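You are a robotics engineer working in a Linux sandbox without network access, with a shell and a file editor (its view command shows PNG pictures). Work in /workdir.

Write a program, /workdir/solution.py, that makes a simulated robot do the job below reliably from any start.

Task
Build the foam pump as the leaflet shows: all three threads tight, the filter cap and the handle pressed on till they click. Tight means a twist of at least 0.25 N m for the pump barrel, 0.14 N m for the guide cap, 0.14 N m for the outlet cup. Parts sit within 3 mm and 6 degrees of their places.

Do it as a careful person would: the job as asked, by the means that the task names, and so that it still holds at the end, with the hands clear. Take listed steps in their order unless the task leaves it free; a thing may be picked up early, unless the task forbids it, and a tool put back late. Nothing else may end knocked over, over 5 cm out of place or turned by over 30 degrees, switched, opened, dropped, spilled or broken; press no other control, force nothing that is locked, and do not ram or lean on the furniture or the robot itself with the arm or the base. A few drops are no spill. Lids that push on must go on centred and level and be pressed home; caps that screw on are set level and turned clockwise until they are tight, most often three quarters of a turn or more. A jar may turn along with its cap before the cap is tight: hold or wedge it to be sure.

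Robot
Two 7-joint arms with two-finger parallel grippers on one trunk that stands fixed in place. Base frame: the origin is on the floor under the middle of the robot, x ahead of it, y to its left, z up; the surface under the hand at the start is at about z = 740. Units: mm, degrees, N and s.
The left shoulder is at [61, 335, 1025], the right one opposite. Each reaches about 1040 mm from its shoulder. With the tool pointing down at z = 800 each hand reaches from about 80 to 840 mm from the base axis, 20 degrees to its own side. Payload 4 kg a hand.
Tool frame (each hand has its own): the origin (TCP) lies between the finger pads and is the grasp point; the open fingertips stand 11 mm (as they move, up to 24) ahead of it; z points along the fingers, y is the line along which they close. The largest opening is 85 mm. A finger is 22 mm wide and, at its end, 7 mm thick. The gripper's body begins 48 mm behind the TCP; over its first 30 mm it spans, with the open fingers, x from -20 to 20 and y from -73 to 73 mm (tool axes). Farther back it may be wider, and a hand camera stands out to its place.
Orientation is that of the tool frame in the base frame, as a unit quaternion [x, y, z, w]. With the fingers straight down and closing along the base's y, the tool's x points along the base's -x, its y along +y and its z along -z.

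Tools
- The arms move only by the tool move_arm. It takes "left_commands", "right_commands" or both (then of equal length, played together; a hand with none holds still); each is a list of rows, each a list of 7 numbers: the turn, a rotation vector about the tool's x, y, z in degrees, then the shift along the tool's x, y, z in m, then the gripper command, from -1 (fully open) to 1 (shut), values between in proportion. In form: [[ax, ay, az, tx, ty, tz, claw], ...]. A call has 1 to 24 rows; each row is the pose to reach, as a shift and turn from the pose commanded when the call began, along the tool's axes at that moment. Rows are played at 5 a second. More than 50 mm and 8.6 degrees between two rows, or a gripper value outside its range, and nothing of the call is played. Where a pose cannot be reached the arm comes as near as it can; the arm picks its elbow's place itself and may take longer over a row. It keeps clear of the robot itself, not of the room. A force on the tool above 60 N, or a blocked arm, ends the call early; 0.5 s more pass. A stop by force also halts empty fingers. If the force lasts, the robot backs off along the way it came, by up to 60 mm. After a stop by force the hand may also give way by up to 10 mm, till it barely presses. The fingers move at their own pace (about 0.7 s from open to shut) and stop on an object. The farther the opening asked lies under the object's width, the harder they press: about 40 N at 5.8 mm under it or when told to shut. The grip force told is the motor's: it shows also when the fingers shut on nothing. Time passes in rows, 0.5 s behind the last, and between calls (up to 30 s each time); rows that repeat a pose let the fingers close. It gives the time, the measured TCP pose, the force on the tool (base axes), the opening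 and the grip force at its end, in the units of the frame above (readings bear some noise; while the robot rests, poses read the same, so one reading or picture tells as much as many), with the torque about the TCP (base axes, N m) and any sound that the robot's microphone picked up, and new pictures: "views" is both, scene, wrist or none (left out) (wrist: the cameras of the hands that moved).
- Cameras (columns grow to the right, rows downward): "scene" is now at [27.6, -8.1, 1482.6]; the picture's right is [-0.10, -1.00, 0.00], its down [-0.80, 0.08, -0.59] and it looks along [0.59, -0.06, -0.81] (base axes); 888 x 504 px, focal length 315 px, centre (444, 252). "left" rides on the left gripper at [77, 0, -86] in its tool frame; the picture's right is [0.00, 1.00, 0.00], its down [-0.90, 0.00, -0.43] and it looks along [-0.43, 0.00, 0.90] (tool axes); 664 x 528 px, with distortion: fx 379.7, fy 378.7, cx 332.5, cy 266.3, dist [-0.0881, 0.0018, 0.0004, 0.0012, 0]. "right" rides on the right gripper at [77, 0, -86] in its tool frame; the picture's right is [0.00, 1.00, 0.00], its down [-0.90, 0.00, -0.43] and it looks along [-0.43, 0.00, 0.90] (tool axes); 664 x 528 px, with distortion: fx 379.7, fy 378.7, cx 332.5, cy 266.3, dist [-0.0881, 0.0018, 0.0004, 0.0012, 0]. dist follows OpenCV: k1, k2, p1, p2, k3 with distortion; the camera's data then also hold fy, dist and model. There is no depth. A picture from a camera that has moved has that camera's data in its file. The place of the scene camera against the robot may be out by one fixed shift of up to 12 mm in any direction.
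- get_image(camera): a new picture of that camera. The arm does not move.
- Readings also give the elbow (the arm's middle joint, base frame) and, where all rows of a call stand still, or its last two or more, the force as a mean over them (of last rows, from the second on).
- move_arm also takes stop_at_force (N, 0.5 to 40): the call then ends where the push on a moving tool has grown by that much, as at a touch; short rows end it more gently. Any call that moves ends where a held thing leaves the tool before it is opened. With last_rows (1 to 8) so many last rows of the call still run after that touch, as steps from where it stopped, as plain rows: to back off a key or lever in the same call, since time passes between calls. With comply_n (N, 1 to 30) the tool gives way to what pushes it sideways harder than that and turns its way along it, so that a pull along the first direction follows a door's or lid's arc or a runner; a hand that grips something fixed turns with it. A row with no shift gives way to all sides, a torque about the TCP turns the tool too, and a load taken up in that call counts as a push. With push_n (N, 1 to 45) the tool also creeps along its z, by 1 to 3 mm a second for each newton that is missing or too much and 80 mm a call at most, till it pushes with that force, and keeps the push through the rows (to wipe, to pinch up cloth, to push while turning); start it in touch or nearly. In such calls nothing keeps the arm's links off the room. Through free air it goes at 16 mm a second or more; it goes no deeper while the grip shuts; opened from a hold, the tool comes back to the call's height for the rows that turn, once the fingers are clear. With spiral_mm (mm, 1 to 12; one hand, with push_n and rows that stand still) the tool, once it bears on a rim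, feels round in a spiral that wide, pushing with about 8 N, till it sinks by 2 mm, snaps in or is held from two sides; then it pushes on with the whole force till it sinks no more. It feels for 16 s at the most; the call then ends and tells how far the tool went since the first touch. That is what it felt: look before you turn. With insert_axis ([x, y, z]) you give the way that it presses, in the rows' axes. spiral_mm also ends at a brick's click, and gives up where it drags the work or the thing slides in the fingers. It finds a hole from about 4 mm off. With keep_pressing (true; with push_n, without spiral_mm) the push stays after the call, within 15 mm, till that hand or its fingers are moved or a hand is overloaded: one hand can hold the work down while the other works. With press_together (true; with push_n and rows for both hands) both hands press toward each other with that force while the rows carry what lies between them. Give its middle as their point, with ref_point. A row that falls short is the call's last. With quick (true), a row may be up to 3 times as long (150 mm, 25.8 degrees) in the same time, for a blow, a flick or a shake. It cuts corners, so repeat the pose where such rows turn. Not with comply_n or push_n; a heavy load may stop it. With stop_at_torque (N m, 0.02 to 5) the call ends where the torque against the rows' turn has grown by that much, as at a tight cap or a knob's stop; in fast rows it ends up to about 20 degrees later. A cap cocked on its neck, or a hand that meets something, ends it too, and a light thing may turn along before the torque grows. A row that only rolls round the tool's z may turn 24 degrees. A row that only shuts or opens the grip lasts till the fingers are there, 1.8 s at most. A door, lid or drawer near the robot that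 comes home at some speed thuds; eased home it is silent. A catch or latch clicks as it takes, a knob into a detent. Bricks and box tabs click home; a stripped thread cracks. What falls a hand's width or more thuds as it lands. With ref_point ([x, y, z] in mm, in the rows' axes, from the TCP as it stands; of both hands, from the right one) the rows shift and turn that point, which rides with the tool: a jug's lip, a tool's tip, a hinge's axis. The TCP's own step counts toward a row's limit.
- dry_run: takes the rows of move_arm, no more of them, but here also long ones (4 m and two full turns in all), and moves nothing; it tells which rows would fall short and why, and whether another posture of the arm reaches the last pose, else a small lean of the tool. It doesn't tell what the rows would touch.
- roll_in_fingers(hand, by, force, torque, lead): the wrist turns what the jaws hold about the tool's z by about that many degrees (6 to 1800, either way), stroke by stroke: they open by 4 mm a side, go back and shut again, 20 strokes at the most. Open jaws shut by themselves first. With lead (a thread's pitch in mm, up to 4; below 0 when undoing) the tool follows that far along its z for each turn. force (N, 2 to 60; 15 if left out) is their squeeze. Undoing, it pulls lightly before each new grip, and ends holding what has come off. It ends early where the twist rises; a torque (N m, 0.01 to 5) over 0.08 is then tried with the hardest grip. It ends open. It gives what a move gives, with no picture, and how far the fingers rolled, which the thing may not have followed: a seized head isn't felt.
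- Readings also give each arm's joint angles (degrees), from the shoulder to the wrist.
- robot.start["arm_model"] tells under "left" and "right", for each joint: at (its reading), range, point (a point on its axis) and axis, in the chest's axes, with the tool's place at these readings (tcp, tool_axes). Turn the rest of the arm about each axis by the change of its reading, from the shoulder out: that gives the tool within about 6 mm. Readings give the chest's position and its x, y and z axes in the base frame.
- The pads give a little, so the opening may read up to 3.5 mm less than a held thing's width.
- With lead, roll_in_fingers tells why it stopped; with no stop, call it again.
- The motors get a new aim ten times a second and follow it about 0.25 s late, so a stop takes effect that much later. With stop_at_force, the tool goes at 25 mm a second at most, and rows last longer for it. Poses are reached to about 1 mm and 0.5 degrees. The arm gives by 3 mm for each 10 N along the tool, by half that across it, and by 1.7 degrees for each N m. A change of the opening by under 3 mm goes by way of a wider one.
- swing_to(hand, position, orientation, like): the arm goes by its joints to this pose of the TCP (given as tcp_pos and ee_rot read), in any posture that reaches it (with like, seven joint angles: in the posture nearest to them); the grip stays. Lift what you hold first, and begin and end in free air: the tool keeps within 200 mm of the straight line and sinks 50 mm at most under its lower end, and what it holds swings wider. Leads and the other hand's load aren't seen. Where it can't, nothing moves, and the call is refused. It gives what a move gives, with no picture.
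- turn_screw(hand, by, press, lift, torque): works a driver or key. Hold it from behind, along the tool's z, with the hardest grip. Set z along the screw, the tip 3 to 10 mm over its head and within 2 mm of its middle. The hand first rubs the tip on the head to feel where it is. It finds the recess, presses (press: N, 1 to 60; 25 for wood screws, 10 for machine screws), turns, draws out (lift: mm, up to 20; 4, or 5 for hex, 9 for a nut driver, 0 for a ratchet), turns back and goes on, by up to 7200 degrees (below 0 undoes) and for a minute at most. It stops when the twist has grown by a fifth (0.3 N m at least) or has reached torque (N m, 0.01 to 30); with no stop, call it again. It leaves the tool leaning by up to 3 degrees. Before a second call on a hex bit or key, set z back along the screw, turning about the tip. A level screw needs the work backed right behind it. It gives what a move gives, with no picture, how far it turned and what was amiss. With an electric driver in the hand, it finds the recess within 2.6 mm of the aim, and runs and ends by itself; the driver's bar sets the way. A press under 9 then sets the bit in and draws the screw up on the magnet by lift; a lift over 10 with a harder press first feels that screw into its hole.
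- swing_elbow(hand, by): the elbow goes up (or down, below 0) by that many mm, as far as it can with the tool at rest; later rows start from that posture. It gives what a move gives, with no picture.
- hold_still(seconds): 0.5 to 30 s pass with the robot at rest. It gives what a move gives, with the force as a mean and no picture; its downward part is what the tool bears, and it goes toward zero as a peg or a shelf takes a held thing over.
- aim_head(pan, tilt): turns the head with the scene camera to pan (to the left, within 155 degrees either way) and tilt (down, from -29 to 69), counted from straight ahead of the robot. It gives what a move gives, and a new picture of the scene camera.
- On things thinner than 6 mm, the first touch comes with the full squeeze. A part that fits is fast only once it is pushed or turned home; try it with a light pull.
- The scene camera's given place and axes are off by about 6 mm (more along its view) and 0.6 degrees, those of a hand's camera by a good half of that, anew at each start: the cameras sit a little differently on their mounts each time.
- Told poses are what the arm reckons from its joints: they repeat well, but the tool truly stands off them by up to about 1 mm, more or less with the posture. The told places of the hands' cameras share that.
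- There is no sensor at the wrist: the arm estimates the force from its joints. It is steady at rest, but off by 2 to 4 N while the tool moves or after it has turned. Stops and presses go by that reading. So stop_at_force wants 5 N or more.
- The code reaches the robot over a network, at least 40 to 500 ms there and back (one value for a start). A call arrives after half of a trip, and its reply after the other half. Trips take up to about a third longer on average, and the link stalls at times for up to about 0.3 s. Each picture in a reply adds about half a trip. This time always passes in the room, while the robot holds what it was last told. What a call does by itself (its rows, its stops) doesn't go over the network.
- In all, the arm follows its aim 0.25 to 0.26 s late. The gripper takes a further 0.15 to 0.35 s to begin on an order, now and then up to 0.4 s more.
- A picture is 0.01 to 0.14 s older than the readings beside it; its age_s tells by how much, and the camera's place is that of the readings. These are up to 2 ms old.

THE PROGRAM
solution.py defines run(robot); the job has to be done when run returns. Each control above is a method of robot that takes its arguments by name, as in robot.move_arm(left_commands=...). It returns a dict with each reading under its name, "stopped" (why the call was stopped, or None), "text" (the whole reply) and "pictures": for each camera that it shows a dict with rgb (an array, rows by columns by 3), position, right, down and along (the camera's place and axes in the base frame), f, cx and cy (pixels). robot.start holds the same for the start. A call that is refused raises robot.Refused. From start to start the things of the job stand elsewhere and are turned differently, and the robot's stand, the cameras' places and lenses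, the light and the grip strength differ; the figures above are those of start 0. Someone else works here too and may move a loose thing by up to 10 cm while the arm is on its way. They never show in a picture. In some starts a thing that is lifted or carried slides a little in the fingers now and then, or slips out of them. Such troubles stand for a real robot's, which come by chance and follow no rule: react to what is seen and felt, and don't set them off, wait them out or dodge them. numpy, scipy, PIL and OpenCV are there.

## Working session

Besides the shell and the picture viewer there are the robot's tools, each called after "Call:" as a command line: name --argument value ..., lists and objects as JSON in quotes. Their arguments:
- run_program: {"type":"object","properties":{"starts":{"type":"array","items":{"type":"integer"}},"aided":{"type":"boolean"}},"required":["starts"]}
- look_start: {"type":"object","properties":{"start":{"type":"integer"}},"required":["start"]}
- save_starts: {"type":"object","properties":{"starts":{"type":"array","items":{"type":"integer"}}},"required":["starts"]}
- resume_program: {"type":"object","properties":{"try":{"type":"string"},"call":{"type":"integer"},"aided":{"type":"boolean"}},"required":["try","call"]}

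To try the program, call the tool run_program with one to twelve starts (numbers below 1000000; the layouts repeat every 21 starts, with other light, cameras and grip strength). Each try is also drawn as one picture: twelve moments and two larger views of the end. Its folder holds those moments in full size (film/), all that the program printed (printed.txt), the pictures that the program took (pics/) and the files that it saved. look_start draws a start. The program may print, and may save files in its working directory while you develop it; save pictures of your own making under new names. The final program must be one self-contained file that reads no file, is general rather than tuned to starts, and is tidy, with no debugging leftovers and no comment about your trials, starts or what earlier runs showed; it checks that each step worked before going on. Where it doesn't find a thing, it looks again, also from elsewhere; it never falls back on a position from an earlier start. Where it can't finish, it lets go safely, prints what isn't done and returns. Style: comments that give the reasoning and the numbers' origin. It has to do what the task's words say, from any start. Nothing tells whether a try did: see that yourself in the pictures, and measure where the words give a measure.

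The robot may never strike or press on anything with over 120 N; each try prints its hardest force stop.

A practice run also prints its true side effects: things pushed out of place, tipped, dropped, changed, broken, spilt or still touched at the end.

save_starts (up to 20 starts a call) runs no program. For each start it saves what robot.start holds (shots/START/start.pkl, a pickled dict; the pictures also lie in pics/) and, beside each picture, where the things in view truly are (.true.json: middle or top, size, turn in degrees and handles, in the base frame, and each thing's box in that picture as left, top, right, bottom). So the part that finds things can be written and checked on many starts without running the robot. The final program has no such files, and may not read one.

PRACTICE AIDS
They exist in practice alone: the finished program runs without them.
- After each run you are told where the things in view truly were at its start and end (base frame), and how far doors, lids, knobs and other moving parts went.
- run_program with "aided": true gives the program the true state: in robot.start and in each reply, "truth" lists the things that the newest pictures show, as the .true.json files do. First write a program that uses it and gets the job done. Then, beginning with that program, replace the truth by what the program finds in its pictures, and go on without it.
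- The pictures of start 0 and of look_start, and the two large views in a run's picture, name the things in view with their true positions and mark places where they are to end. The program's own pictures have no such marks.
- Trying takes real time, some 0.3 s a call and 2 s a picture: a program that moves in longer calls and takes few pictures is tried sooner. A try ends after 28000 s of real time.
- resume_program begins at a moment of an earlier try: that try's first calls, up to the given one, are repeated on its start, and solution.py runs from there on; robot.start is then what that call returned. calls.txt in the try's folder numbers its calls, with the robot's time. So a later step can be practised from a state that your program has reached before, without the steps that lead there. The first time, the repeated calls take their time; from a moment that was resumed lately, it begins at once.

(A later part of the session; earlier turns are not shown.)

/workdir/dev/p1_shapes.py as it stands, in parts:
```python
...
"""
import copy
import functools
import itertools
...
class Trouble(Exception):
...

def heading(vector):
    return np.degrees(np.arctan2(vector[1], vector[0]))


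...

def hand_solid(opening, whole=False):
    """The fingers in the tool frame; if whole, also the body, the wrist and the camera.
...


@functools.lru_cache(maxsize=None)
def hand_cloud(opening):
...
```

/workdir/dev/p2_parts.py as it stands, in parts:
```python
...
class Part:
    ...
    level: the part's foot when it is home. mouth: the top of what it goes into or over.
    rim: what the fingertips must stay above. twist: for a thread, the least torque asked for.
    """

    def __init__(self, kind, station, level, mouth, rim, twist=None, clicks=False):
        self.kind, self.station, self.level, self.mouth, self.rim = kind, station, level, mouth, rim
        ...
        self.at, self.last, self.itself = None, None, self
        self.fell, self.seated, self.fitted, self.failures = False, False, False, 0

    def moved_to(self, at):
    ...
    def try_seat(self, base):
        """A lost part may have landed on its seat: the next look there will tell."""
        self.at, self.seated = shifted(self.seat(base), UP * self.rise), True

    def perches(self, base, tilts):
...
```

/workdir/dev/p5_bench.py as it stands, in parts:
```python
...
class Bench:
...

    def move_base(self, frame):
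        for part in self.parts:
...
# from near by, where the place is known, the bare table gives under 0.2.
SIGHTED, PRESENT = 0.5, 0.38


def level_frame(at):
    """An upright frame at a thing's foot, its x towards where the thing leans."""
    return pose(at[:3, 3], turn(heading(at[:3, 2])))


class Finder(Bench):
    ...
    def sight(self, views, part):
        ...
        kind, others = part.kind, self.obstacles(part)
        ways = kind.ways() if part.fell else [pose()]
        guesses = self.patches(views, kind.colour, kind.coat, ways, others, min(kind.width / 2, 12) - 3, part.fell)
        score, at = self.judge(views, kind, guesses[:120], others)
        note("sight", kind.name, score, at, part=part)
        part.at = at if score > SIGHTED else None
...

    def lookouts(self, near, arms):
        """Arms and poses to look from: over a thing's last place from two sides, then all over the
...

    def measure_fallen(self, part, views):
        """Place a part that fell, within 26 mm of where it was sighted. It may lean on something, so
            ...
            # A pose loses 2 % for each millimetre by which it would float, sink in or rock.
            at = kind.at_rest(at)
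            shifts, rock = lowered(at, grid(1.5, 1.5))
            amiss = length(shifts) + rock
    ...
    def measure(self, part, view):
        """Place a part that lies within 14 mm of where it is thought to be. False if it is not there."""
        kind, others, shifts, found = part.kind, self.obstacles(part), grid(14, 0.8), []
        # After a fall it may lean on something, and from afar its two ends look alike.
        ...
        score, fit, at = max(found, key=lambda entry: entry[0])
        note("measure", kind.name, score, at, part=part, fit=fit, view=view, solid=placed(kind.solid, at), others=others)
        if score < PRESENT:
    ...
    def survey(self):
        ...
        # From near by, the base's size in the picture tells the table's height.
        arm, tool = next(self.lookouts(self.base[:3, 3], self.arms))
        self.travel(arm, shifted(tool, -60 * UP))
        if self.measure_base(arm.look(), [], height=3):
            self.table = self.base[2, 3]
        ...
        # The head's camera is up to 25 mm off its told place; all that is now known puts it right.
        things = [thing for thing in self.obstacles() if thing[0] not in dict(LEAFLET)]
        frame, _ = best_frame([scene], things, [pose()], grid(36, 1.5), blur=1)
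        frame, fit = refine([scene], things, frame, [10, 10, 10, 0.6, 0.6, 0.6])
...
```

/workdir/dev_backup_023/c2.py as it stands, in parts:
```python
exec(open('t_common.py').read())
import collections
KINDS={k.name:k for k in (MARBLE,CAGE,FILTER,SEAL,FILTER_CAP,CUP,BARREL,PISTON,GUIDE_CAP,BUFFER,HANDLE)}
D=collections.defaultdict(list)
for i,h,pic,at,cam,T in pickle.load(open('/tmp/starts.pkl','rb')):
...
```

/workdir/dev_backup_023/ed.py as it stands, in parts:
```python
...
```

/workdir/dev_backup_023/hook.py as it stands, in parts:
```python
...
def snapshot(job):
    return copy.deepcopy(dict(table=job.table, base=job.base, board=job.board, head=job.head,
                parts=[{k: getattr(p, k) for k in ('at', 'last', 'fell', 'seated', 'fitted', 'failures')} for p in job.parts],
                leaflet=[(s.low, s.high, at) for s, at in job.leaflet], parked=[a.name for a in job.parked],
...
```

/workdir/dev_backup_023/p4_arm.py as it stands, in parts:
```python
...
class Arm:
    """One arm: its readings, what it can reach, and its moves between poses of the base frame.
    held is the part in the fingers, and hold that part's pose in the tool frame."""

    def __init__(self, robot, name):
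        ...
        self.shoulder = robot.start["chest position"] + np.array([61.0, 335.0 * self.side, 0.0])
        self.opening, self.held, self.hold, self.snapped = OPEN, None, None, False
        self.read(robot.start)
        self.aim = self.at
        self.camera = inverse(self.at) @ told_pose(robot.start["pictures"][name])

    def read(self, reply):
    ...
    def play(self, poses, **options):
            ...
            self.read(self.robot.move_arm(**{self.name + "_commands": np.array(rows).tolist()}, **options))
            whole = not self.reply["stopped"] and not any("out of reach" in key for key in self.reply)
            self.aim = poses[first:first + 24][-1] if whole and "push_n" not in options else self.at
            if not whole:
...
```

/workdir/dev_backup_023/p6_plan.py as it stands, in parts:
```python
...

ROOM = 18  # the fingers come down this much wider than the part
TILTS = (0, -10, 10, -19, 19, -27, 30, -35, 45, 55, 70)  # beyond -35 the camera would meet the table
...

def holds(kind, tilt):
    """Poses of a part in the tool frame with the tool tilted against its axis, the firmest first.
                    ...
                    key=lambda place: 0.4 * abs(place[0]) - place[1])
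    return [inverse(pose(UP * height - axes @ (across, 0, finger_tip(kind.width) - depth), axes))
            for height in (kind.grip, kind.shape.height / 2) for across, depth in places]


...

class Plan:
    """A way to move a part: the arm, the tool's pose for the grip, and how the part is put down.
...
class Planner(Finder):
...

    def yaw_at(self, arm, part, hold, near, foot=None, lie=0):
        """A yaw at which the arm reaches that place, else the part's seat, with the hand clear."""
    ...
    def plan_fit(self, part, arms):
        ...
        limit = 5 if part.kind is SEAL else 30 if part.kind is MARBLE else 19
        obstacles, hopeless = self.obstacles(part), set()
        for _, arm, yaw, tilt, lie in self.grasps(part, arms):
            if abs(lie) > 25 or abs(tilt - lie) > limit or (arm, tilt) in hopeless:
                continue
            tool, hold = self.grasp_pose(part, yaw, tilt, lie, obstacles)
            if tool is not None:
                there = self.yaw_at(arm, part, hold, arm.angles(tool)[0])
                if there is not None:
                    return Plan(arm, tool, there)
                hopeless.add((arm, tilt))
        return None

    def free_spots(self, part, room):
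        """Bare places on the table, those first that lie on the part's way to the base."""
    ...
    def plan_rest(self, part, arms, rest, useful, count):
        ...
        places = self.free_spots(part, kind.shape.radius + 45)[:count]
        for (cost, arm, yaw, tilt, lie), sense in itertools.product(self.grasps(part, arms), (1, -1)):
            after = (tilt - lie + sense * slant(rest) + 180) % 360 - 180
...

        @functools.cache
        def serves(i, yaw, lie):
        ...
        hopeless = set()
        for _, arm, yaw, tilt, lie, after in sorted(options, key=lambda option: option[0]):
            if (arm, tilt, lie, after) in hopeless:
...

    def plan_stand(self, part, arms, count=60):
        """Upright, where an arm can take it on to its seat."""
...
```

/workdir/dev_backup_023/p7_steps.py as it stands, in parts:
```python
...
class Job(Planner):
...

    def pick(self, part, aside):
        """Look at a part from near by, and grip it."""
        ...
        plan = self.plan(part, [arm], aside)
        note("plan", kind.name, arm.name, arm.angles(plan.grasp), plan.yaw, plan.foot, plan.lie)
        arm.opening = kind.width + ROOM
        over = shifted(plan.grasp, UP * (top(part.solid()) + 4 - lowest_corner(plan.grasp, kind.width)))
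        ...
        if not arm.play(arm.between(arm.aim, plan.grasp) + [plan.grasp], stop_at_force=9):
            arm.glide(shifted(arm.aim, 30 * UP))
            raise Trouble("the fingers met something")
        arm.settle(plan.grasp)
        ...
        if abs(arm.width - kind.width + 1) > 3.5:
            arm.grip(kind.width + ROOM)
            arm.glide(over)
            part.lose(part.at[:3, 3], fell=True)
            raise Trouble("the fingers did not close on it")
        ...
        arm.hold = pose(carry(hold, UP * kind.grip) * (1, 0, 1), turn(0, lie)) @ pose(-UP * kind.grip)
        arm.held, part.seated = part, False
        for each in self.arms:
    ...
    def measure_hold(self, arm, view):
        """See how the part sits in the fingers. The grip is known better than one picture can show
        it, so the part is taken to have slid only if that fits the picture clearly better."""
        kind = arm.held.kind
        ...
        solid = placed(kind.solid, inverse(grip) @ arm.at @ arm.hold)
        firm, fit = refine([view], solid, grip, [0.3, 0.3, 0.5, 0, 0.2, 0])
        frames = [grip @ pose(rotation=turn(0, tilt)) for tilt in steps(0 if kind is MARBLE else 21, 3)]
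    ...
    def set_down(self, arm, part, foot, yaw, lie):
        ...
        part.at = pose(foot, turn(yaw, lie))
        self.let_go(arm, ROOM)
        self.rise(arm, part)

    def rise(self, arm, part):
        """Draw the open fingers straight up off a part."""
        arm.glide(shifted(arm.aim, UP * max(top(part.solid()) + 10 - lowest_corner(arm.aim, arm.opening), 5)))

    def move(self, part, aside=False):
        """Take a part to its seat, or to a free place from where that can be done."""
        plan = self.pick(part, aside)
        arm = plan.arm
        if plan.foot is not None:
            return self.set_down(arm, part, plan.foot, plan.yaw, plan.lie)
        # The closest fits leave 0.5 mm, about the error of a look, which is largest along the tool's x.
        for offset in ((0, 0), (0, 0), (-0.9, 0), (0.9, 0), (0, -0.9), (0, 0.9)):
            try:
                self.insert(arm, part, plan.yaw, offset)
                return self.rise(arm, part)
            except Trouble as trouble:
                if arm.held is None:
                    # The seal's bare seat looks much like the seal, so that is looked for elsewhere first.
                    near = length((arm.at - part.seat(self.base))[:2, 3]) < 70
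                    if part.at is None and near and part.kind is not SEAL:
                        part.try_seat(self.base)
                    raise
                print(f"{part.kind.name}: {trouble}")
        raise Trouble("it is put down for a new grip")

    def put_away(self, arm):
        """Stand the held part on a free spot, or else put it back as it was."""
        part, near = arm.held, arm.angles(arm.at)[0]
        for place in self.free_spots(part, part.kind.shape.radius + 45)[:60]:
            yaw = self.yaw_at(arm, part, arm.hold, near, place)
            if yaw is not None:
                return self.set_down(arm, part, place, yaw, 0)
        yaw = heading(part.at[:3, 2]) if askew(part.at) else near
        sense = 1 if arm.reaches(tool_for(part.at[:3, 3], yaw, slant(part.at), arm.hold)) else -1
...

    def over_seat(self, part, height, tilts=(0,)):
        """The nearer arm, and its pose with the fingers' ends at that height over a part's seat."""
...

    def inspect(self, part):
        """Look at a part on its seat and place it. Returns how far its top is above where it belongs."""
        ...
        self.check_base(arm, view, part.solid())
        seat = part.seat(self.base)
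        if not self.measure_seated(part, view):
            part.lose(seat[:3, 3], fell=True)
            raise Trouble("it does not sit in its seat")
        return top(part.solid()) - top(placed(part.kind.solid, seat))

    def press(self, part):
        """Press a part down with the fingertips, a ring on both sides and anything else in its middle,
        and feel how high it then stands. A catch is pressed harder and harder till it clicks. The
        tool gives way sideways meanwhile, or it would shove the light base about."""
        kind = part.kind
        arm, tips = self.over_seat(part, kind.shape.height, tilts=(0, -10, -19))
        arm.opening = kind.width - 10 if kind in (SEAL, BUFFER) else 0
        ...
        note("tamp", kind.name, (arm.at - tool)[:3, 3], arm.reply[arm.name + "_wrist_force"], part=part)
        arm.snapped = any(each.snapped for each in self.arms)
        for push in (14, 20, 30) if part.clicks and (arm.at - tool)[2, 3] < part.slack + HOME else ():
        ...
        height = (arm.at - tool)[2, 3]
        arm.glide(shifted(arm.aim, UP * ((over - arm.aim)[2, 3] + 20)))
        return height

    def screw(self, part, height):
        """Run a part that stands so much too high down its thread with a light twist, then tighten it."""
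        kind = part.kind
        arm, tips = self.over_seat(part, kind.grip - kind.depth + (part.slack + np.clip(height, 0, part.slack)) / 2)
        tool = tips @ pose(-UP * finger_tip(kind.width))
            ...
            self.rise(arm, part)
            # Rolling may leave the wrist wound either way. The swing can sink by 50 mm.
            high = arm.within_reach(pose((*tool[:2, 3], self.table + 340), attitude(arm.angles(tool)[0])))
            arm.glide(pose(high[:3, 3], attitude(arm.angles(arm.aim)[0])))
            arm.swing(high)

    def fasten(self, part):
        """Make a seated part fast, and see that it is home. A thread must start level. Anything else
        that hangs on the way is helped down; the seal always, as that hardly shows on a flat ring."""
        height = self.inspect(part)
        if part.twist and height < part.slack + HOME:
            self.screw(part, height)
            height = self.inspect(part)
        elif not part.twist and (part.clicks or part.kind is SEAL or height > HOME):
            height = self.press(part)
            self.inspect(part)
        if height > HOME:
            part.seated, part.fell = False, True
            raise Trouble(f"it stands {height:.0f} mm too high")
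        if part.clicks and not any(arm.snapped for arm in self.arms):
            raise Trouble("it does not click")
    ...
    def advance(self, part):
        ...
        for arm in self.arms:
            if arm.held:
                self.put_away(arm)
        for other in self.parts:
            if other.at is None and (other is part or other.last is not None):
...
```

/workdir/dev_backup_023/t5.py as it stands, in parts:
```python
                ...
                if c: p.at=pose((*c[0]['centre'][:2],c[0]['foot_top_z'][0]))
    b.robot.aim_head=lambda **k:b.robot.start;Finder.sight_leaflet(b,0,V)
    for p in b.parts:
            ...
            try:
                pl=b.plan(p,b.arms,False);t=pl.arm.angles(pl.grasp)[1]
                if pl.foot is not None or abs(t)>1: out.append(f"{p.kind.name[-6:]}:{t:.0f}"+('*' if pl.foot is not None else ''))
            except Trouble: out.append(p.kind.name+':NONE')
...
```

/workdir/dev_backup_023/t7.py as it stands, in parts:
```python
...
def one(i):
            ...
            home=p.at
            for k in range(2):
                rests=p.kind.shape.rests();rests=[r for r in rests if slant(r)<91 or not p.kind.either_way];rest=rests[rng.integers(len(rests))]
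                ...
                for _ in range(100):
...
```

```bash
cd /workdir/dev; cat > /tmp/e3.py <<'E'
from ed import *
f='p1_shapes.py'
sub(f,'''def hand_solid(''','''def tip_corners(opening):
    """The corners of the fingertips in the tool frame."""
    return np.array([(x, side * (opening / 2 + y), finger_tip(opening))
                     for x in (-11, 11) for side in (-1, 1) for y in (0, 7.5)])


def lowest_corner(tool, opening):
    return carry(tool, tip_corners(opening))[:, 2].min()


def hand_solid(''')
sub(f,'''def heading(vector):''','''def wrapped(angle):
    return (angle + 180) % 360 - 180


def heading(vector):''')
f='p2_parts.py'
sub(f,'''    rim: what the fingertips must stay above. twist: for a thread, the least torque asked for.
''','''    rim: what the fingertips must stay above. twist: for a thread, the least torque asked for.
    at: its pose, or None while it is lost. last: where it was lost. fell: it may lie in any way.
    mistaken: places where it seemed to be and was not. failed: plans that did not work.
''')
sub(f,'''        self.fell, self.seated, self.fitted, self.failures = False, False, False, 0
''','''        self.fell, self.seated, self.fitted = False, False, False
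        self.mistaken, self.failed = [], []
''')
sub(f,'''        self.at, self.seated = shifted(self.seat(base), UP * self.rise), True
''','''        self.at, self.seated, self.fell = shifted(self.seat(base), UP * self.rise), True, True

    def on_seat(self, base):
        """Whether it is over its seat and the right way up, if perhaps cocked."""
        return length((self.at - self.seat(base))[:2, 3]) < 8 and slant(self.at) < 25
''')

f='p4_arm.py'
sub(f,'''    held is the part in the fingers, and hold that part's pose in the tool frame."""''','''    held is the part in the fingers, and hold that part's pose in the tool frame.
    cramped: it has fallen short of a pose, so its joints may be in a bad posture."""''')
sub(f,"self.opening, self.held, self.hold, self.snapped = OPEN, None, None, False","self.opening, self.held, self.hold = OPEN, None, None\n        self.snapped, self.cramped = False, False")
sub(f,'''            whole = not self.reply["stopped"] and not any("out of reach" in key for key in self.reply)
''','''            short = any("out of reach" in key for key in self.reply)
            whole, self.cramped = not (short or self.reply["stopped"]), self.cramped or short
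''')
sub(f,'''        self.aim = self.at

    def grip(''','''        self.aim, self.cramped = self.at, False

    def grip(''')

f='p5_bench.py'
sub(f,'''    def move_base(self, frame):''','''    def unwind(self, arm):
        """Go up, as a swing can sink by 50 mm, and bring the joints back to their usual posture."""
        point = np.r_[arm.aim[:2, 3], self.table + 340]
        high = arm.within_reach(pose(point, attitude(arm.bearing(point) + 55 * arm.side)))
        arm.play(arm.between(arm.aim, pose(high[:3, 3], attitude(arm.angles(arm.aim)[0]))))
        if arm.at[2, 3] < self.table + HIGH + 70:
            raise Trouble(f"the {arm.name} arm cannot rise")
        arm.swing(high)

    def move_base(self, frame):''')
cut(f,'''        ways = kind.ways() if part.fell else [pose()]''','''        note("sight", kind.name''','''        ways, room, guesses = kind.ways() if part.fell else [pose()], min(kind.width / 2, 12) - 3, []
        for group in ([way for way in ways if not askew(way)], [way for way in ways if askew(way)]):
            guesses += [guess for guess in self.patches(views, kind.colour, kind.coat, group, others, room, part.fell)
                        if all(length((kind.middle(guess) - place)[:2]) > 15 for place in part.mistaken)][:100]
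        score, at = self.judge(views, kind, guesses, others)
''')
cut(f,"    def lookouts(","    def measure_fallen(",'''    def look_at(self, place, arms, wound, height):
        """A view of a place from that height, with the camera turned so far from the shoulder's side.
        The camera sees best what is 40 mm beyond the TCP."""
        point = np.r_[place[:2], self.table + height]
        arm = min(arms, key=lambda arm: length(arm.shoulder - point))
        axes = attitude(max(arm.side * arm.bearing(point) + wound, -40) * arm.side)
        if arm.held is None:
            arm.opening = OPEN
        self.travel(arm, self.above(arm, pose(point + 40 * axes[:, 0], axes)))
        view = arm.look()
        view.own += arm.load()
        return view

    def look_round(self, sight, near, arms):
        """Look over a thing's last place from three sides, then all over the table from two, till
        sight succeeds with the latest views."""
        places = [(x, y) for y in (390, 130, -130, -390) for x in (450, 720)]
        stops = [(near, wound) for wound in SIDES if near is not None]
        views = []
        for place, wound in stops + [(place, wound) for wound in (35, 150) for place in places]:
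            views.append(self.look_at(place, arms, wound, 230))
            if sight(views[-3:]):
                return True
        return False

    def find(self, part):
        return self.look_round(lambda views: self.sight(views, part) and (not part.fell or self.locate(part)),
                               part.last, self.arms)

    def locate(self, part):
        """Place a part that fell from three close views, or note that it is not where it seemed to be."""
        middle = part.kind.middle(part.at)
        views = [self.look_at(middle, self.arms, wound, 100 + part.kind.shape.height) for wound in SIDES]
        if not self.measure_fallen(part, views):
            part.mistaken.append(middle)
            return False
        part.seated = part.on_seat(self.base)
        return True

''')
sub(f,'''SIGHTED, PRESENT = 0.5, 0.38


def level_frame(at):
    """An upright frame at a thing's foot, its x towards where the thing leans."""
    return pose(at[:3, 3], turn(heading(at[:3, 2])))
''','''SIGHTED, PRESENT = 0.5, 0.38
SIDES = (35, 125, 215)  # yaws to look from, counted from the shoulder's side
''')
cut(f,'''        kind, others, shifts, found = part.kind, self.obstacles(part), grid(14, 0.8), []''','''        note("measure"''','''        kind, others, shifts = part.kind, self.obstacles(part), grid(14, 0.8)
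        frame = pose(kind.middle(part.at))
        solid = placed(kind.solid, inverse(frame) @ part.at)
        # Its shadow has an outline too, so its colour counts, but little: the hand may shade it.
        frame, _ = best_frame([view], solid, [frame], shifts, others, favour=0.8 + 0.2 * tint(view, kind, part.at, others, shifts))
        frame, fit = refine([view], solid, frame, [2, 2, 0, 0, 0, 2 * askew(part.at)], others)
        at = frame @ solid[0][1]
        score = evidence(view, kind, at, others)
''')
sub(f,'''        arm, tool = next(self.lookouts(self.base[:3, 3], self.arms))
        self.travel(arm, shifted(tool, -60 * UP))
        if self.measure_base(arm.look(), [], height=3):''','''        if self.measure_base(self.look_at(self.base[:3, 3], self.arms, SIDES[0], 170), [], height=3):''')
sub(f,'''        things = [thing for thing in self.obstacles() if thing[0] not in dict(LEAFLET)]
''','''        things = self.obstacles()[:-len(LEAFLET)]
''')
sub(f,'''            at = kind.at_rest(at)
''','''            at = kind.at_rest(at)
''')

f='p6_plan.py'
cut(f,"ROOM = 18","def holds(",'''ROOM, LEAST_ROOM = 18, 7  # the fingers come down so much wider than the part; less where it is hemmed in
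TILTS = (0, -10, 10, -19, 19, -27, 30, -35, 45, 55, 70)  # beyond -35 the camera would meet the table


@functools.cache
''')
sub(f,'''    return [inverse(pose(UP * height - axes @ (across, 0, finger_tip(kind.width) - depth), axes))
            for height in (kind.grip, kind.shape.height / 2) for across, depth in places]
''','''    return np.array([inverse(pose(UP * height - axes @ (across, 0, finger_tip(kind.width) - depth), axes))
                     for height in (kind.grip, kind.shape.height / 2) for across, depth in places])
''')
cut(f,"class Plan:","    def yaw_at(",'''def way_out(tool):
    """A step away from a grip that rises by 1 mm: as steep as can be without crossing a finger's plane."""
    way = UP - tool[2, 1] * tool[:3, 1]
    return way / way[2]


# A way to come at a part. frame: the part's pose, spun so that the fingers close along its y.
# tilt: the tool's against the part's axis. room: how much wider than the part the fingers open.
Grasp = collections.namedtuple("Grasp", "cost arm frame tilt room")

# A way to move a part: the tool's pose for the grip, and how it is put down. No foot stands for its seat.
Plan = collections.namedtuple("Plan", "arm tool room yaw foot lie", defaults=(None, 0))


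class Planner(Finder):
    def clear(self, tool, opening, obstacles, margin=3.5):
        """Whether the hand is free of the table and all things, also on the last of its way down."""
        cloud = carry(tool, hand_cloud(round(opening)))
        return cloud[:, 2].min() > self.table and gap(obstacles, np.vstack([cloud, cloud + 25 * way_out(tool)])) > margin

    def grasps(self, part, arms):
        """All ways to come at a part, the easiest first: upright, near the shoulder, with the wrist little
        wound, and unlike any that has failed. The fingers close across its axis, and within 35 degrees of level."""
        kind, found = part.kind, []
        for frame in turned(pose(part.at[:3, 3], turn(heading(part.at[:3, 2]), slant(part.at))), range(0, 360, 15)):
            lean, lie = np.degrees([np.arcsin(np.clip(frame[2, 1], -1, 1)), np.arctan2(-frame[2, 0], frame[2, 2])])
            tilts = {*TILTS, np.clip(round(lie), min(TILTS), max(TILTS))} if abs(lean) < 35 else ()
            for arm, tilt in itertools.product(arms, sorted(tilts)):
                against = round(wrapped(tilt - lie))
                tool = frame @ inverse(holds(kind, against)[0])
                if arm.reaches(tool) and arm.reaches(shifted(tool, 40 * UP)):
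                    alike = sum(plan.arm is arm and np.trace(plan.tool[:3, :3].T @ tool[:3, :3]) > 2.8 for plan in part.failed)
                    cost = (abs(tilt) + 1.5 * abs(lean) + 30 * alike
                            + (arm.stretch(tool) + abs(arm.side * arm.angles(tool)[0] - 30)) / 25)
                    found += [Grasp(cost, arm, frame, against, ROOM), Grasp(cost + 50, arm, frame, against, LEAST_ROOM)]
        return sorted(found, key=lambda grasp: grasp.cost)

    def grasp_pose(self, part, grasp, obstacles, rest=None):
        """The tool's pose and the hold of a grasp that is free, and that keeps the fingertips off
        the table also with the part set down in rest."""
        width, options = part.kind.width, holds(part.kind, grasp.tilt)
        if rest is not None:
            options = options[[lowest_corner(rest @ inverse(hold), width) > 0.9 for hold in options]]
        tools = grasp.frame @ inverse(options)
        tips = np.array([carry(tool, np.r_[tip_corners(width), tip_corners(width + grasp.room)]) for tool in tools]).reshape(-1, 3)
        free = (tips[:, 2] > self.floor(tips, obstacles) + 0.9).reshape(-1, 16).all(axis=1)
        for tool, hold in zip(tools[free][:8], options[free]):
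            if (self.clear(tool, width + grasp.room, obstacles, grasp.room / 5.2)
                    and gap(obstacles, carry(tool, hand_cloud(round(width)))) > 1.5
                    and gap(part.solid(), carry(tool, hand_cloud(round(width + grasp.room)))) > grasp.room / 6):
                return tool, hold
        return None, None

''')
cut(f,"        obstacles, hopeless = self.obstacles(part), set()","    def free_spots(",'''        obstacles, hopeless = self.obstacles(part), set()
        for grasp in self.grasps(part, arms):
            if abs(grasp.tilt) > limit or (grasp.arm, grasp.tilt) in hopeless:
                continue
            tool, hold = self.grasp_pose(part, grasp, obstacles)
            if tool is not None:
                yaw = self.yaw_at(grasp.arm, part, hold, grasp.arm.angles(tool)[0])
                if yaw is not None:
                    return Plan(grasp.arm, tool, grasp.room, yaw)
                hopeless.add((grasp.arm, grasp.tilt))
        return None

''')
cut(f,"        for (cost, arm, yaw, tilt, lie), sense in","        @functools.cache",'''        for grasp, lie in itertools.product(self.grasps(part, arms), (slant(rest), -slant(rest))[:1 + askew(rest)]):
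            after = wrapped(grasp.tilt + lie)
            if abs(after) < 76:
                options.append((grasp.cost + abs(after) / 2, grasp, lie))

''')
cut(f,"        for _, arm, yaw, tilt, lie, after in sorted","    def plan_stand(",'''        for _, grasp, lie in sorted(options, key=lambda option: option[0]):
            arm, sort = grasp.arm, (grasp.arm, grasp.tilt // 5, lie)
            if sort in hopeless:
                continue
            tool, hold = self.grasp_pose(part, grasp, obstacles, pose(rest[:3, 3], turn(0, lie)))
            if tool is None:
                continue
            for (i, place), by in itertools.product(enumerate(places), (0, 90, -90) if lie else [0]):
                yaw = self.yaw_at(arm, part, hold, arm.angles(tool)[0] + by, place + rest[:3, 3], lie)
                if yaw is not None and serves(i, yaw if lie else 0, lie):
                    return Plan(arm, tool, grasp.room, yaw, place + rest[:3, 3], lie)
            hopeless.add(sort)
        return None

''')
sub('p1_shapes.py',"import copy\n","import collections\nimport copy\n")
sub('p1_shapes.py',"@functools.lru_cache(maxsize=None)","@functools.cache")
E
python3 - < /tmp/e3.py; python3 --version; grep -n "functools.cache" /workdir/dev/old/final_v1.py | head -2; grep -n "failures\|\.grasp\b\|lowest_corner" p*.py | cut -c1-110
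```

```text
Python 3.13.15
1169:        useful = functools.cache(lambda i: self.plan_fit(part.moved_to(pose(places[i])), self.arms) is not None)
p1_shapes.py:272:def lowest_corner(tool, opening):
p6_plan.py:68:            options = options[[lowest_corner(rest @ inverse(hold), width) > 0.9 for hold in opti
p6_plan.py:88:            lift = max(self.table + rim - lowest_corner(tool, part.kind.width), 0)
p7_steps.py:10:        rise = max(top(solid) + 20 - lowest_corner(tool, OPEN), 45)
p7_steps.py:17:        self.travel(arm, self.vantage(arm, plan.grasp, part.solid()))
p7_steps.py:26:        note("plan", kind.name, arm.name, arm.angles(plan.grasp), plan.yaw, plan.foot, plan.lie
p7_steps.py:28:        over = shifted(plan.grasp, UP * (top(part.solid()) + 4 - lowest_corner(plan.grasp, kind
p7_steps.py:31:        if not arm.play(arm.between(arm.aim, plan.grasp) + [plan.grasp], stop_at_force=9):
p7_steps.py:34:        arm.settle(plan.grasp)
p7_steps.py:89:        short = max(self.table + part.rim + 1.2 - lowest_corner(tool, kind.width), 0)
p7_steps.py:120:        arm.glide(shifted(arm.aim, UP * max(top(part.solid()) + 10 - lowest_corner(arm.aim, ar
p7_steps.py:158:        yaw = arm.bearing(point) + arm.side * (55 + 50 * (part.failures % 3))
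p7_steps.py:293:                    part.failures += 1
```

```bash
cd /workdir/dev; cat > /tmp/e4.py <<'E'
from ed import *
f='p7_steps.py'
cut(f,"    def pick(self, part, aside):","        view = arm.look()",'''    def pick(self, part, plan, aside):
        """Look at a part from near by, and grip it. Returns the plan as it is after that look."""
        kind, arm = part.kind, plan.arm
        self.travel(arm, self.vantage(arm, plan.tool, part.solid()))
''')
sub(f,"plan.grasp","plan.tool",0)
sub(f,"plan.yaw, plan.foot, plan.lie)\n        arm.opening = kind.width + ROOM","plan.room, plan.yaw, plan.foot, plan.lie)\n        arm.opening = kind.width + plan.room")
sub(f,"over = shifted(plan.tool, UP * (top(","over = shifted(plan.tool, way_out(plan.tool) * (top(")
sub(f,'''            arm.glide(shifted(arm.aim, 30 * UP))
            raise Trouble("the fingers met something")''','''            arm.glide(arm.within_reach(over))
            part.lose(part.at[:3, 3], fell=True)
            raise Trouble("the fingers met something")''')
sub(f,'''            arm.grip(kind.width + ROOM)
            arm.glide(over)
            part.lose''','''            arm.grip(kind.width + plan.room)
            arm.glide(arm.within_reach(over))
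            part.lose''')
sub(f,"arm.held, part.seated = part, False","arm.held, part.seated, part.mistaken = part, False, []")
sub(f,'''so the part is taken to have slid only if that fits the picture clearly better."""''','''so the part is taken to have slid only if that fits the picture clearly better. Only the
        seal, which is held at two points, always tilts a little."""''')
sub(f,"[0.3, 0.3, 0.5, 0, 0.2, 0])","[0.3, 0.3, 0.5, 0, 3 if kind is SEAL else 0.2, 0])")
sub(f,'''        self.let_go(arm, ROOM)
        self.rise(arm, part)
''','''        self.let_go(arm, ROOM)
        self.rise(arm, part)
        if lie:  # on its side it may roll
            part.lose(foot, fell=True)
''')
cut(f,"    def move(self, part, aside=False):","    def put_away(",'''    def move(self, part, aside=False):
        """Take a part to its seat, or to a free place from where that can be done."""
        plan = self.plan(part, self.arms, aside)
        try:
            plan = self.pick(part, plan, aside)
            if plan.foot is None:
                self.fit(plan.arm, part, plan.yaw)
            else:
                self.set_down(plan.arm, part, plan.foot, plan.yaw, plan.lie)
        except Trouble:
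            part.failed.append(plan)
            raise

    def fit(self, arm, part, yaw):
        """Insert the held part. The closest fits leave 0.5 mm, about the error of a look, so if it does
        not go in after a second look either, the aim goes round."""
        for offset in ((0, 0), (0, 0), (-0.9, 0), (0.9, 0), (0, -0.9), (0, 0.9)):
            try:
                self.insert(arm, part, yaw, offset)
                return self.rise(arm, part)
            except Trouble as trouble:
                if arm.held is None:
                    if part.at is None and length((arm.at - part.seat(self.base))[:2, 3]) < 70:
                        part.try_seat(self.base)
                    raise
                print(f"{part.kind.name}: {trouble}")
        raise Trouble("it is put down for a new grip")

''')
cut(f,"    def over_seat(","    def inspect(",'''    def over_seat(self, part, height, wound=55, tilts=(0,)):
        """The nearer arm, and its pose with the fingers' ends at that height over a part's seat."""
        point = carry(part.seat(self.base), UP * height)
        arm = min(self.arms, key=lambda arm: length(arm.shoulder - point))
        tools = [pose(point, attitude(arm.bearing(point) + arm.side * wound, tilt)) for tilt in tilts]
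        return arm, next((tool for tool in tools if arm.reaches(tool)), tools[-1])

''')
cut(f,"        seat = part.seat(self.base)\n        if not self.measure_seated","    def press(",'''        seat = part.seat(self.base)
        if not self.measure_seated(part, view):
            part.try_seat(self.base)
            if not self.locate(part):
                part.lose(seat[:3, 3])
            if not part.seated:
                raise Trouble("it does not sit in its seat")
        return top(part.solid()) - top(placed(part.kind.solid, seat))

''')
sub(f,"def press(self, part):","def press(self, part, wound):")
sub(f,"kind.shape.height, tilts=(0, -10, -19))","kind.shape.height, wound, tilts=(0, -10, -19))")
sub(f,'''        arm.glide(shifted(arm.aim, UP * ((over - arm.aim)[2, 3] + 20)))
        return height
''','''        arm.glide(shifted(arm.aim, UP * ((over - arm.aim)[2, 3] + 20)))
        if height < -2.5:
            part.mistaken.append(tips[:3, 3])
            part.lose(tips[:3, 3], fell=True)
            raise Trouble("its seat feels empty")
        return height
''')
cut(f,"            # Rolling may leave the wrist wound","    def fasten(",'''            # Rolling may leave the wrist wound either way.
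            self.unwind(arm)

''')
cut(f,"    def fasten(","        if height > HOME:",'''    def fasten(self, part):
        """Make a seated part fast, and see that it is home. A thread must start level. Anything else
        that hangs on the way is helped down, if need be from a second side; the seal always, as that
        hardly shows on a flat ring. An empty seat can look full, so a part that fell is felt for too."""
        height = self.inspect(part)
        if part.twist and height < part.slack + HOME:
            self.screw(part, height)
            height = self.inspect(part)
        elif not part.twist and (part.clicks or part.kind is SEAL or part.fell or height > HOME):
            height = self.press(part, 55)
            if height > HOME:
                height = self.press(part, 145)
            self.inspect(part)
''')
sub(f,'''            part.seated, part.fell = False, True
            raise Trouble(f"it stands''','''            part.seated, part.fell = False, True
            raise Trouble(f"it stands''')
sub(f,'''            if arm.held:
                self.put_away(arm)
        for other in self.parts:''','''            if arm.cramped:
                self.unwind(arm)
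            if arm.held:
                self.put_away(arm)
        for other in self.parts:''')
sub(f,'''                    part.try_seat(self.base)
                    raise Trouble("it is nowhere on the table")''','''                    part.mistaken = []
                    part.try_seat(self.base)
                    raise Trouble("it is nowhere on the table")''')
sub(f,"                    part.failures += 1\n","")
sub('hook.py',"'fitted', 'failures')","'fitted', 'mistaken')")
sub('t5.py',"Finder.sight_leaflet(b,0,V)","Finder.sight_leaflet(b,V)")
sub('t5.py',"pl.grasp)[1]","pl.tool)[1]")
sub('t5.py',"or abs(t)>1:","or abs(t)>1 or pl.room<ROOM:")
sub('t5.py',"""+('*' if pl.foot is not None else '')""","""+('*' if pl.foot is not None else '')+('T' if pl.room<ROOM else '')""")
E
python3 - < /tmp/e4.py; (time python3 t5.py) 2>&1 | cut -c1-200 > /tmp/t5new.txt & (cd /workdir/dev_backup_023; sed -i 's#/workdir/dev/#/workdir/dev_backup_023/#g' t_common.py; sed -i 's/sight_leaflet(b,0,V)/sight_leaflet(b,V)/' t5.py; time python3 t5.py) 2>&1 | cut -c1-200 > /tmp/t5old.txt; wait; cat /tmp/t5new.txt; diff <(sed 's/ [0-9]*s//' /tmp/t5old.txt) <(sed 's/ [0-9]*s//' /tmp/t5new.txt) | grep '^<'
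```

```text
0 2s marble:-10 et cup:-10 barrel:-10 handle:-10
1 2s er cap:-10 piston:-19 buffer:10
2 2s marble:-10 marble:-10 e cage:-10 e cage:-10 filter:-10 barrel:-10 piston:-10
3 2s marble:-10 e cage:-10 barrel:-27* piston:-10
4 1s marble:-10 e cage:-10 piston:-10 de cap:10
5 2s e cage:-10 filter:-10 er cap:-10 buffer:-10
6 2s er cap:-10 barrel:-10 piston:-10
7 2s marble:-10 filter:-27* barrel:-10 piston:-10
8 2s e cage:-10
9 2s e cage:-10 barrel:10 piston:-10
10 2s e cage:-10 e cage:-10
11 1s marble:-10 filter:-19 barrel:-10 piston:-10
12 1s e cage:-10 barrel:-10 piston:-10
13 2s marble:-10 e cage:-10 filter:-19 er cap:-10 piston:-10 de cap:-10 buffer:-10
14 2s marble:-10 e cage:-10 filter:-10 er cap:-10 barrel:-10 piston:-10 de cap:-10 buffer:-10 handle:-10
15 2s handle:10
16 2s marble:10 filter:19 handle:-10
17 2s e cage:-19 filter:-10 er cap:-10 barrel:-10 buffer:-10 handle:10
18 2s e cage:-10 filter:10 barrel:-10 piston:-10
19 2s e cage:-10 barrel:-10 piston:-19 de cap:-10 handle:-10
20 2s marble:-10 e cage:-27* er cap:-10 piston:-19 de cap:-10 handle:-10

real	0m37.036s
user	0m34.476s
sys	0m0.784s
< real	0m37.916s
< user	0m35.221s
< sys	0m0.836s
```

```bash
cd /workdir/runs; grep -h -E " (press|tamp) " 02[123]*/notes.txt | sed 's/\[ */[/g; s/  */ /g' | awk '{k=$2; s=$0; sub(/^[^ ]* /,"",s); match(s,/\[[^]]*\]/); v=substr(s,RSTART+1,RLENGTH-2); n=split(v,a," "); key=substr(s,1,RSTART-1); c[key]++; l[key]=l[key]" "a[3]} END{for(k in c) print k, c[k], l[k]}' | cut -c1-420; cd ../dev; (time python3 t7.py) 2>&1 | cut -c1-260
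```

```text
tamp pump handle  14  0.3 0.1 0.3 0.3 0.5 0. -0.1 0.6 0.8 -0.5 -0.3 0.2 -0.3 -0.2
press 14  55  -2.4 -1.4 -2.1 -0.5 -2. -0.4 -1.1 -0.3 -0.6 -0.4 -2. -0.6 -2.1 -1.6 -1.6 -1.3 -2.1 -1.4 -1.3 -0.5 -0.8 -0.3 -1. 0.2 -0.7 -0.5 0.1 0.3 0.2 -0.7 -0. -0.9 0.4 -1.1 -0.1 0.3 -0.3 -0.6 0.3 0.1 0.6 -0.4 -0.4 0.1 -0.4 -0.7 -0.2 -0.1 -0. -0.4 -1.2 -1.3 -2.7 -0.5 0.3
tamp filter cap  19  0.4 0.4 0.9 0.6 0.4 0.6 0. 0.7 0.6 0.3 -0.1 0.4 0.8 0.1 -0. 0.3 0.1 -1.5 0.5
tamp barrel seal  22  0.5 0.4 0.5 0.7 0.4 0.7 0.3 0.2 1. 0.9 0.4 0.2 0.9 0.5 0.2 0.5 14.3 0. 0.2 0.2 0.3 -4.
multiprocessing.pool.RemoteTraceback: 
"""
Traceback (most recent call last):
  File "/workdir/dev/t7.py", line 16, in one
    if gap(o,carry(at,p.kind.shape.skin(4)))>2 and b.floor(at[None,:3,3])[0]==740: break
                                                   ~~~~~~~^^^^^^^^^^^^^^^
TypeError: Bench.floor() missing 1 required positional argument: 'things'
"""

The above exception was the direct cause of the following exception:

Traceback (most recent call last):
  File "/workdir/dev/t7.py", line 23, in <module>
    with Pool(2) as P: Rs=sum(P.map(one,range(21)),[])
                              ~~~~~^^^^^^^^^^^^^^^
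TypeError: Bench.floor() missing 1 required positional argument: 'things'

real	0m0.543s
user	0m0.608s
sys	0m0.134s
```

```bash
cd /workdir/dev; cat > /tmp/e5.py <<'E'
from ed import *
f='p7_steps.py'
cut(f,"        arm.snapped = any(each.snapped for each in self.arms)","    def screw(",'''        height, arm.snapped = (arm.at - tool)[2, 3], any(each.snapped for each in self.arms)
        # The thinnest part is 4.7 mm thick.
        empty = height < -2.5
        for push in (14, 20, 30) if part.clicks and not empty and height < part.slack + HOME else ():
            arm.play([arm.aim] * 10, push_n=push, comply_n=1.5, insert_axis=(-UP @ arm.aim[:3, :3]).tolist())
            note("press", push, (arm.at - tool)[:3, 3], arm.reply[arm.name + "_wrist_force"], arm.reply.get("heard"), part=part)
            if arm.snapped:
                break
        height = (arm.at - tool)[2, 3]
        arm.glide(shifted(arm.aim, UP * ((over - arm.aim)[2, 3] + 20)))
        if empty:
            part.mistaken.append(tips[:3, 3])
            part.lose(tips[:3, 3], fell=True)
            raise Trouble("its seat feels empty")
        return height

''')
f='t7.py'
cut(f,"                    at=pose((*xy,740)","                p.at=at;",'''                    at=pose((*xy,740),turn(rng.uniform(0,360)))@rest;o=b.obstacles(p);sk=carry(at,p.kind.shape.skin(4))
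                    h=b.floor(sk,o);m=b.floor(p.kind.middle(at)[None],[x for x in o if x[0] in (PLATE,PLANK)])[0]
                    at=shifted(at,UP*(m-740))
                    if (sk[:,2]+m-740>h-.5).all() and gap(b.leaflet,sk)>-5: break
''')
sub(f,"t=rng.uniform();","t=rng.uniform()**1.5;")
sub(f,"round(gap(o,carry(at,p.kind.shape.skin(4)))),np.round(at[:2,3]).tolist()","np.round(carry(inverse(b.base),p.kind.middle(at))).astype(int).tolist(),round(gap(b.leaflet,sk))")
sub(f,"G=collections","print(collections.Counter(r[2] for r in Rs),max(r[3] for r in Rs))\nG=collections")
E
python3 - < /tmp/e5.py; (time python3 t7.py) 2>&1 | cut -c1-260
```

```text
multiprocessing.pool.RemoteTraceback: 
"""
Traceback (most recent call last):
  File "/workdir/dev/t7.py", line 22, in one
    out.append((p.kind.name,round(slant(at)),r,time.time()-t0,i,np.round(carry(inverse(b.base),p.kind.middle(at))).astype(int).tolist(),round(gap(b.leaflet,sk))))
                                                                                                                                        ~~~~~^^^^^^^^^^^^^^^^^^^
OverflowError: cannot convert float infinity to integer
"""

The above exception was the direct cause of the following exception:

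Traceback (most recent call last):
  File "/workdir/dev/t7.py", line 25, in <module>
    with Pool(2) as P: Rs=sum(P.map(one,range(21)),[])
                              ~~~~~^^^^^^^^^^^^^^^
OverflowError: cannot convert float infinity to integer

real	0m23.833s
user	0m25.156s
sys	0m0.135s
```

```bash
cd /workdir/dev; sed -i 's/round(gap(b.leaflet,sk))/round(min(gap(b.leaflet,sk),999))/' t7.py; (time python3 t7.py) 2>&1 | cut -c1-260; python3 mk.py dev x2.py
```

```text
Counter({'fit': 220, 'lay': 146, 'stand': 134, 'NONE': 40}) 16.315677404403687
('barrel seal', 0) {'NONE': 25, 'fit': 17} 6s [(0, [-256, -27, 10], 999), (1, [-182, -83, 10], 999), (2, [-259, -146, 10], 999), (3, [-176, -16, 10], 999), (3, [-146, -16, 10], 999), (4, [-235, -46, 10], 999), (5, [-165, -21, 10], 999)]
('marble', 0) {'fit': 75, 'NONE': 3} 12s [(2, [-72, 6, 25], 999), (17, [-292, -92, 16], 999), (18, [11, 77, 8], 110)]
('pump barrel', 90) {'stand': 7, 'lay': 5, 'NONE': 1} 4s [(12, [-127, 191, 28], 999)]
('rubber buffer', 0) {'fit': 21, 'stand': 1, 'NONE': 1} 16s [(14, [-27, 79, 5], 999)]
('rubber buffer', 88) {'NONE': 6, 'stand': 2, 'lay': 10, 'fit': 1} 6s [(1, [45, 17, 31], 999), (5, [9, 39, 31], 999), (15, [12, 46, 31], 999), (16, [61, 40, 31], 125), (17, [-54, 25, 31], 999), (17, [37, -21, 31], 999)]
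('valve cage', 90) {'stand': 11, 'lay': 10, 'NONE': 3} 2s [(5, [46, 23, 29], 999), (13, [-124, 115, 12], 999), (13, [-45, 14, 29], 999)]
('valve cage', 176) {'lay': 36, 'NONE': 1} 3s [(1, [-191, 38, 10], 999)]

real	3m40.678s
user	6m53.867s
sys	0m0.202s
```

```bash
cd /workdir/dev; cat > /tmp/e5.py <<'E'
from ed import *
f='p6_plan.py'
cut(f,"        for tool, hold in zip(tools[free][:8]","                return tool, hold",'''        margin = 3.5 if grasp.room == ROOM else 0.9
        for tool, hold in zip(tools[free][:8], options[free]):
            if (self.clear(tool, width + grasp.room, obstacles, margin)
                    and gap(obstacles, carry(tool, hand_cloud(round(width)))) > min(margin, 1.5)
                    and gap(part.solid(), carry(tool, hand_cloud(round(width + grasp.room)))) > min(margin, 3)):
''')
E
python3 - < /tmp/e5.py; sed 's/for k in range(2):/for k in range(4*(p.kind is SEAL)):/' t7.py > /tmp/t7s.py; (time python3 - < /tmp/t7s.py) 2>&1 | cut -c1-260 | tail -6; python3 mk.py dev x2.py
```

```text
Counter({'fit': 84}) 1.3270263671875

real	0m15.551s
user	0m28.473s
sys	0m0.197s
```

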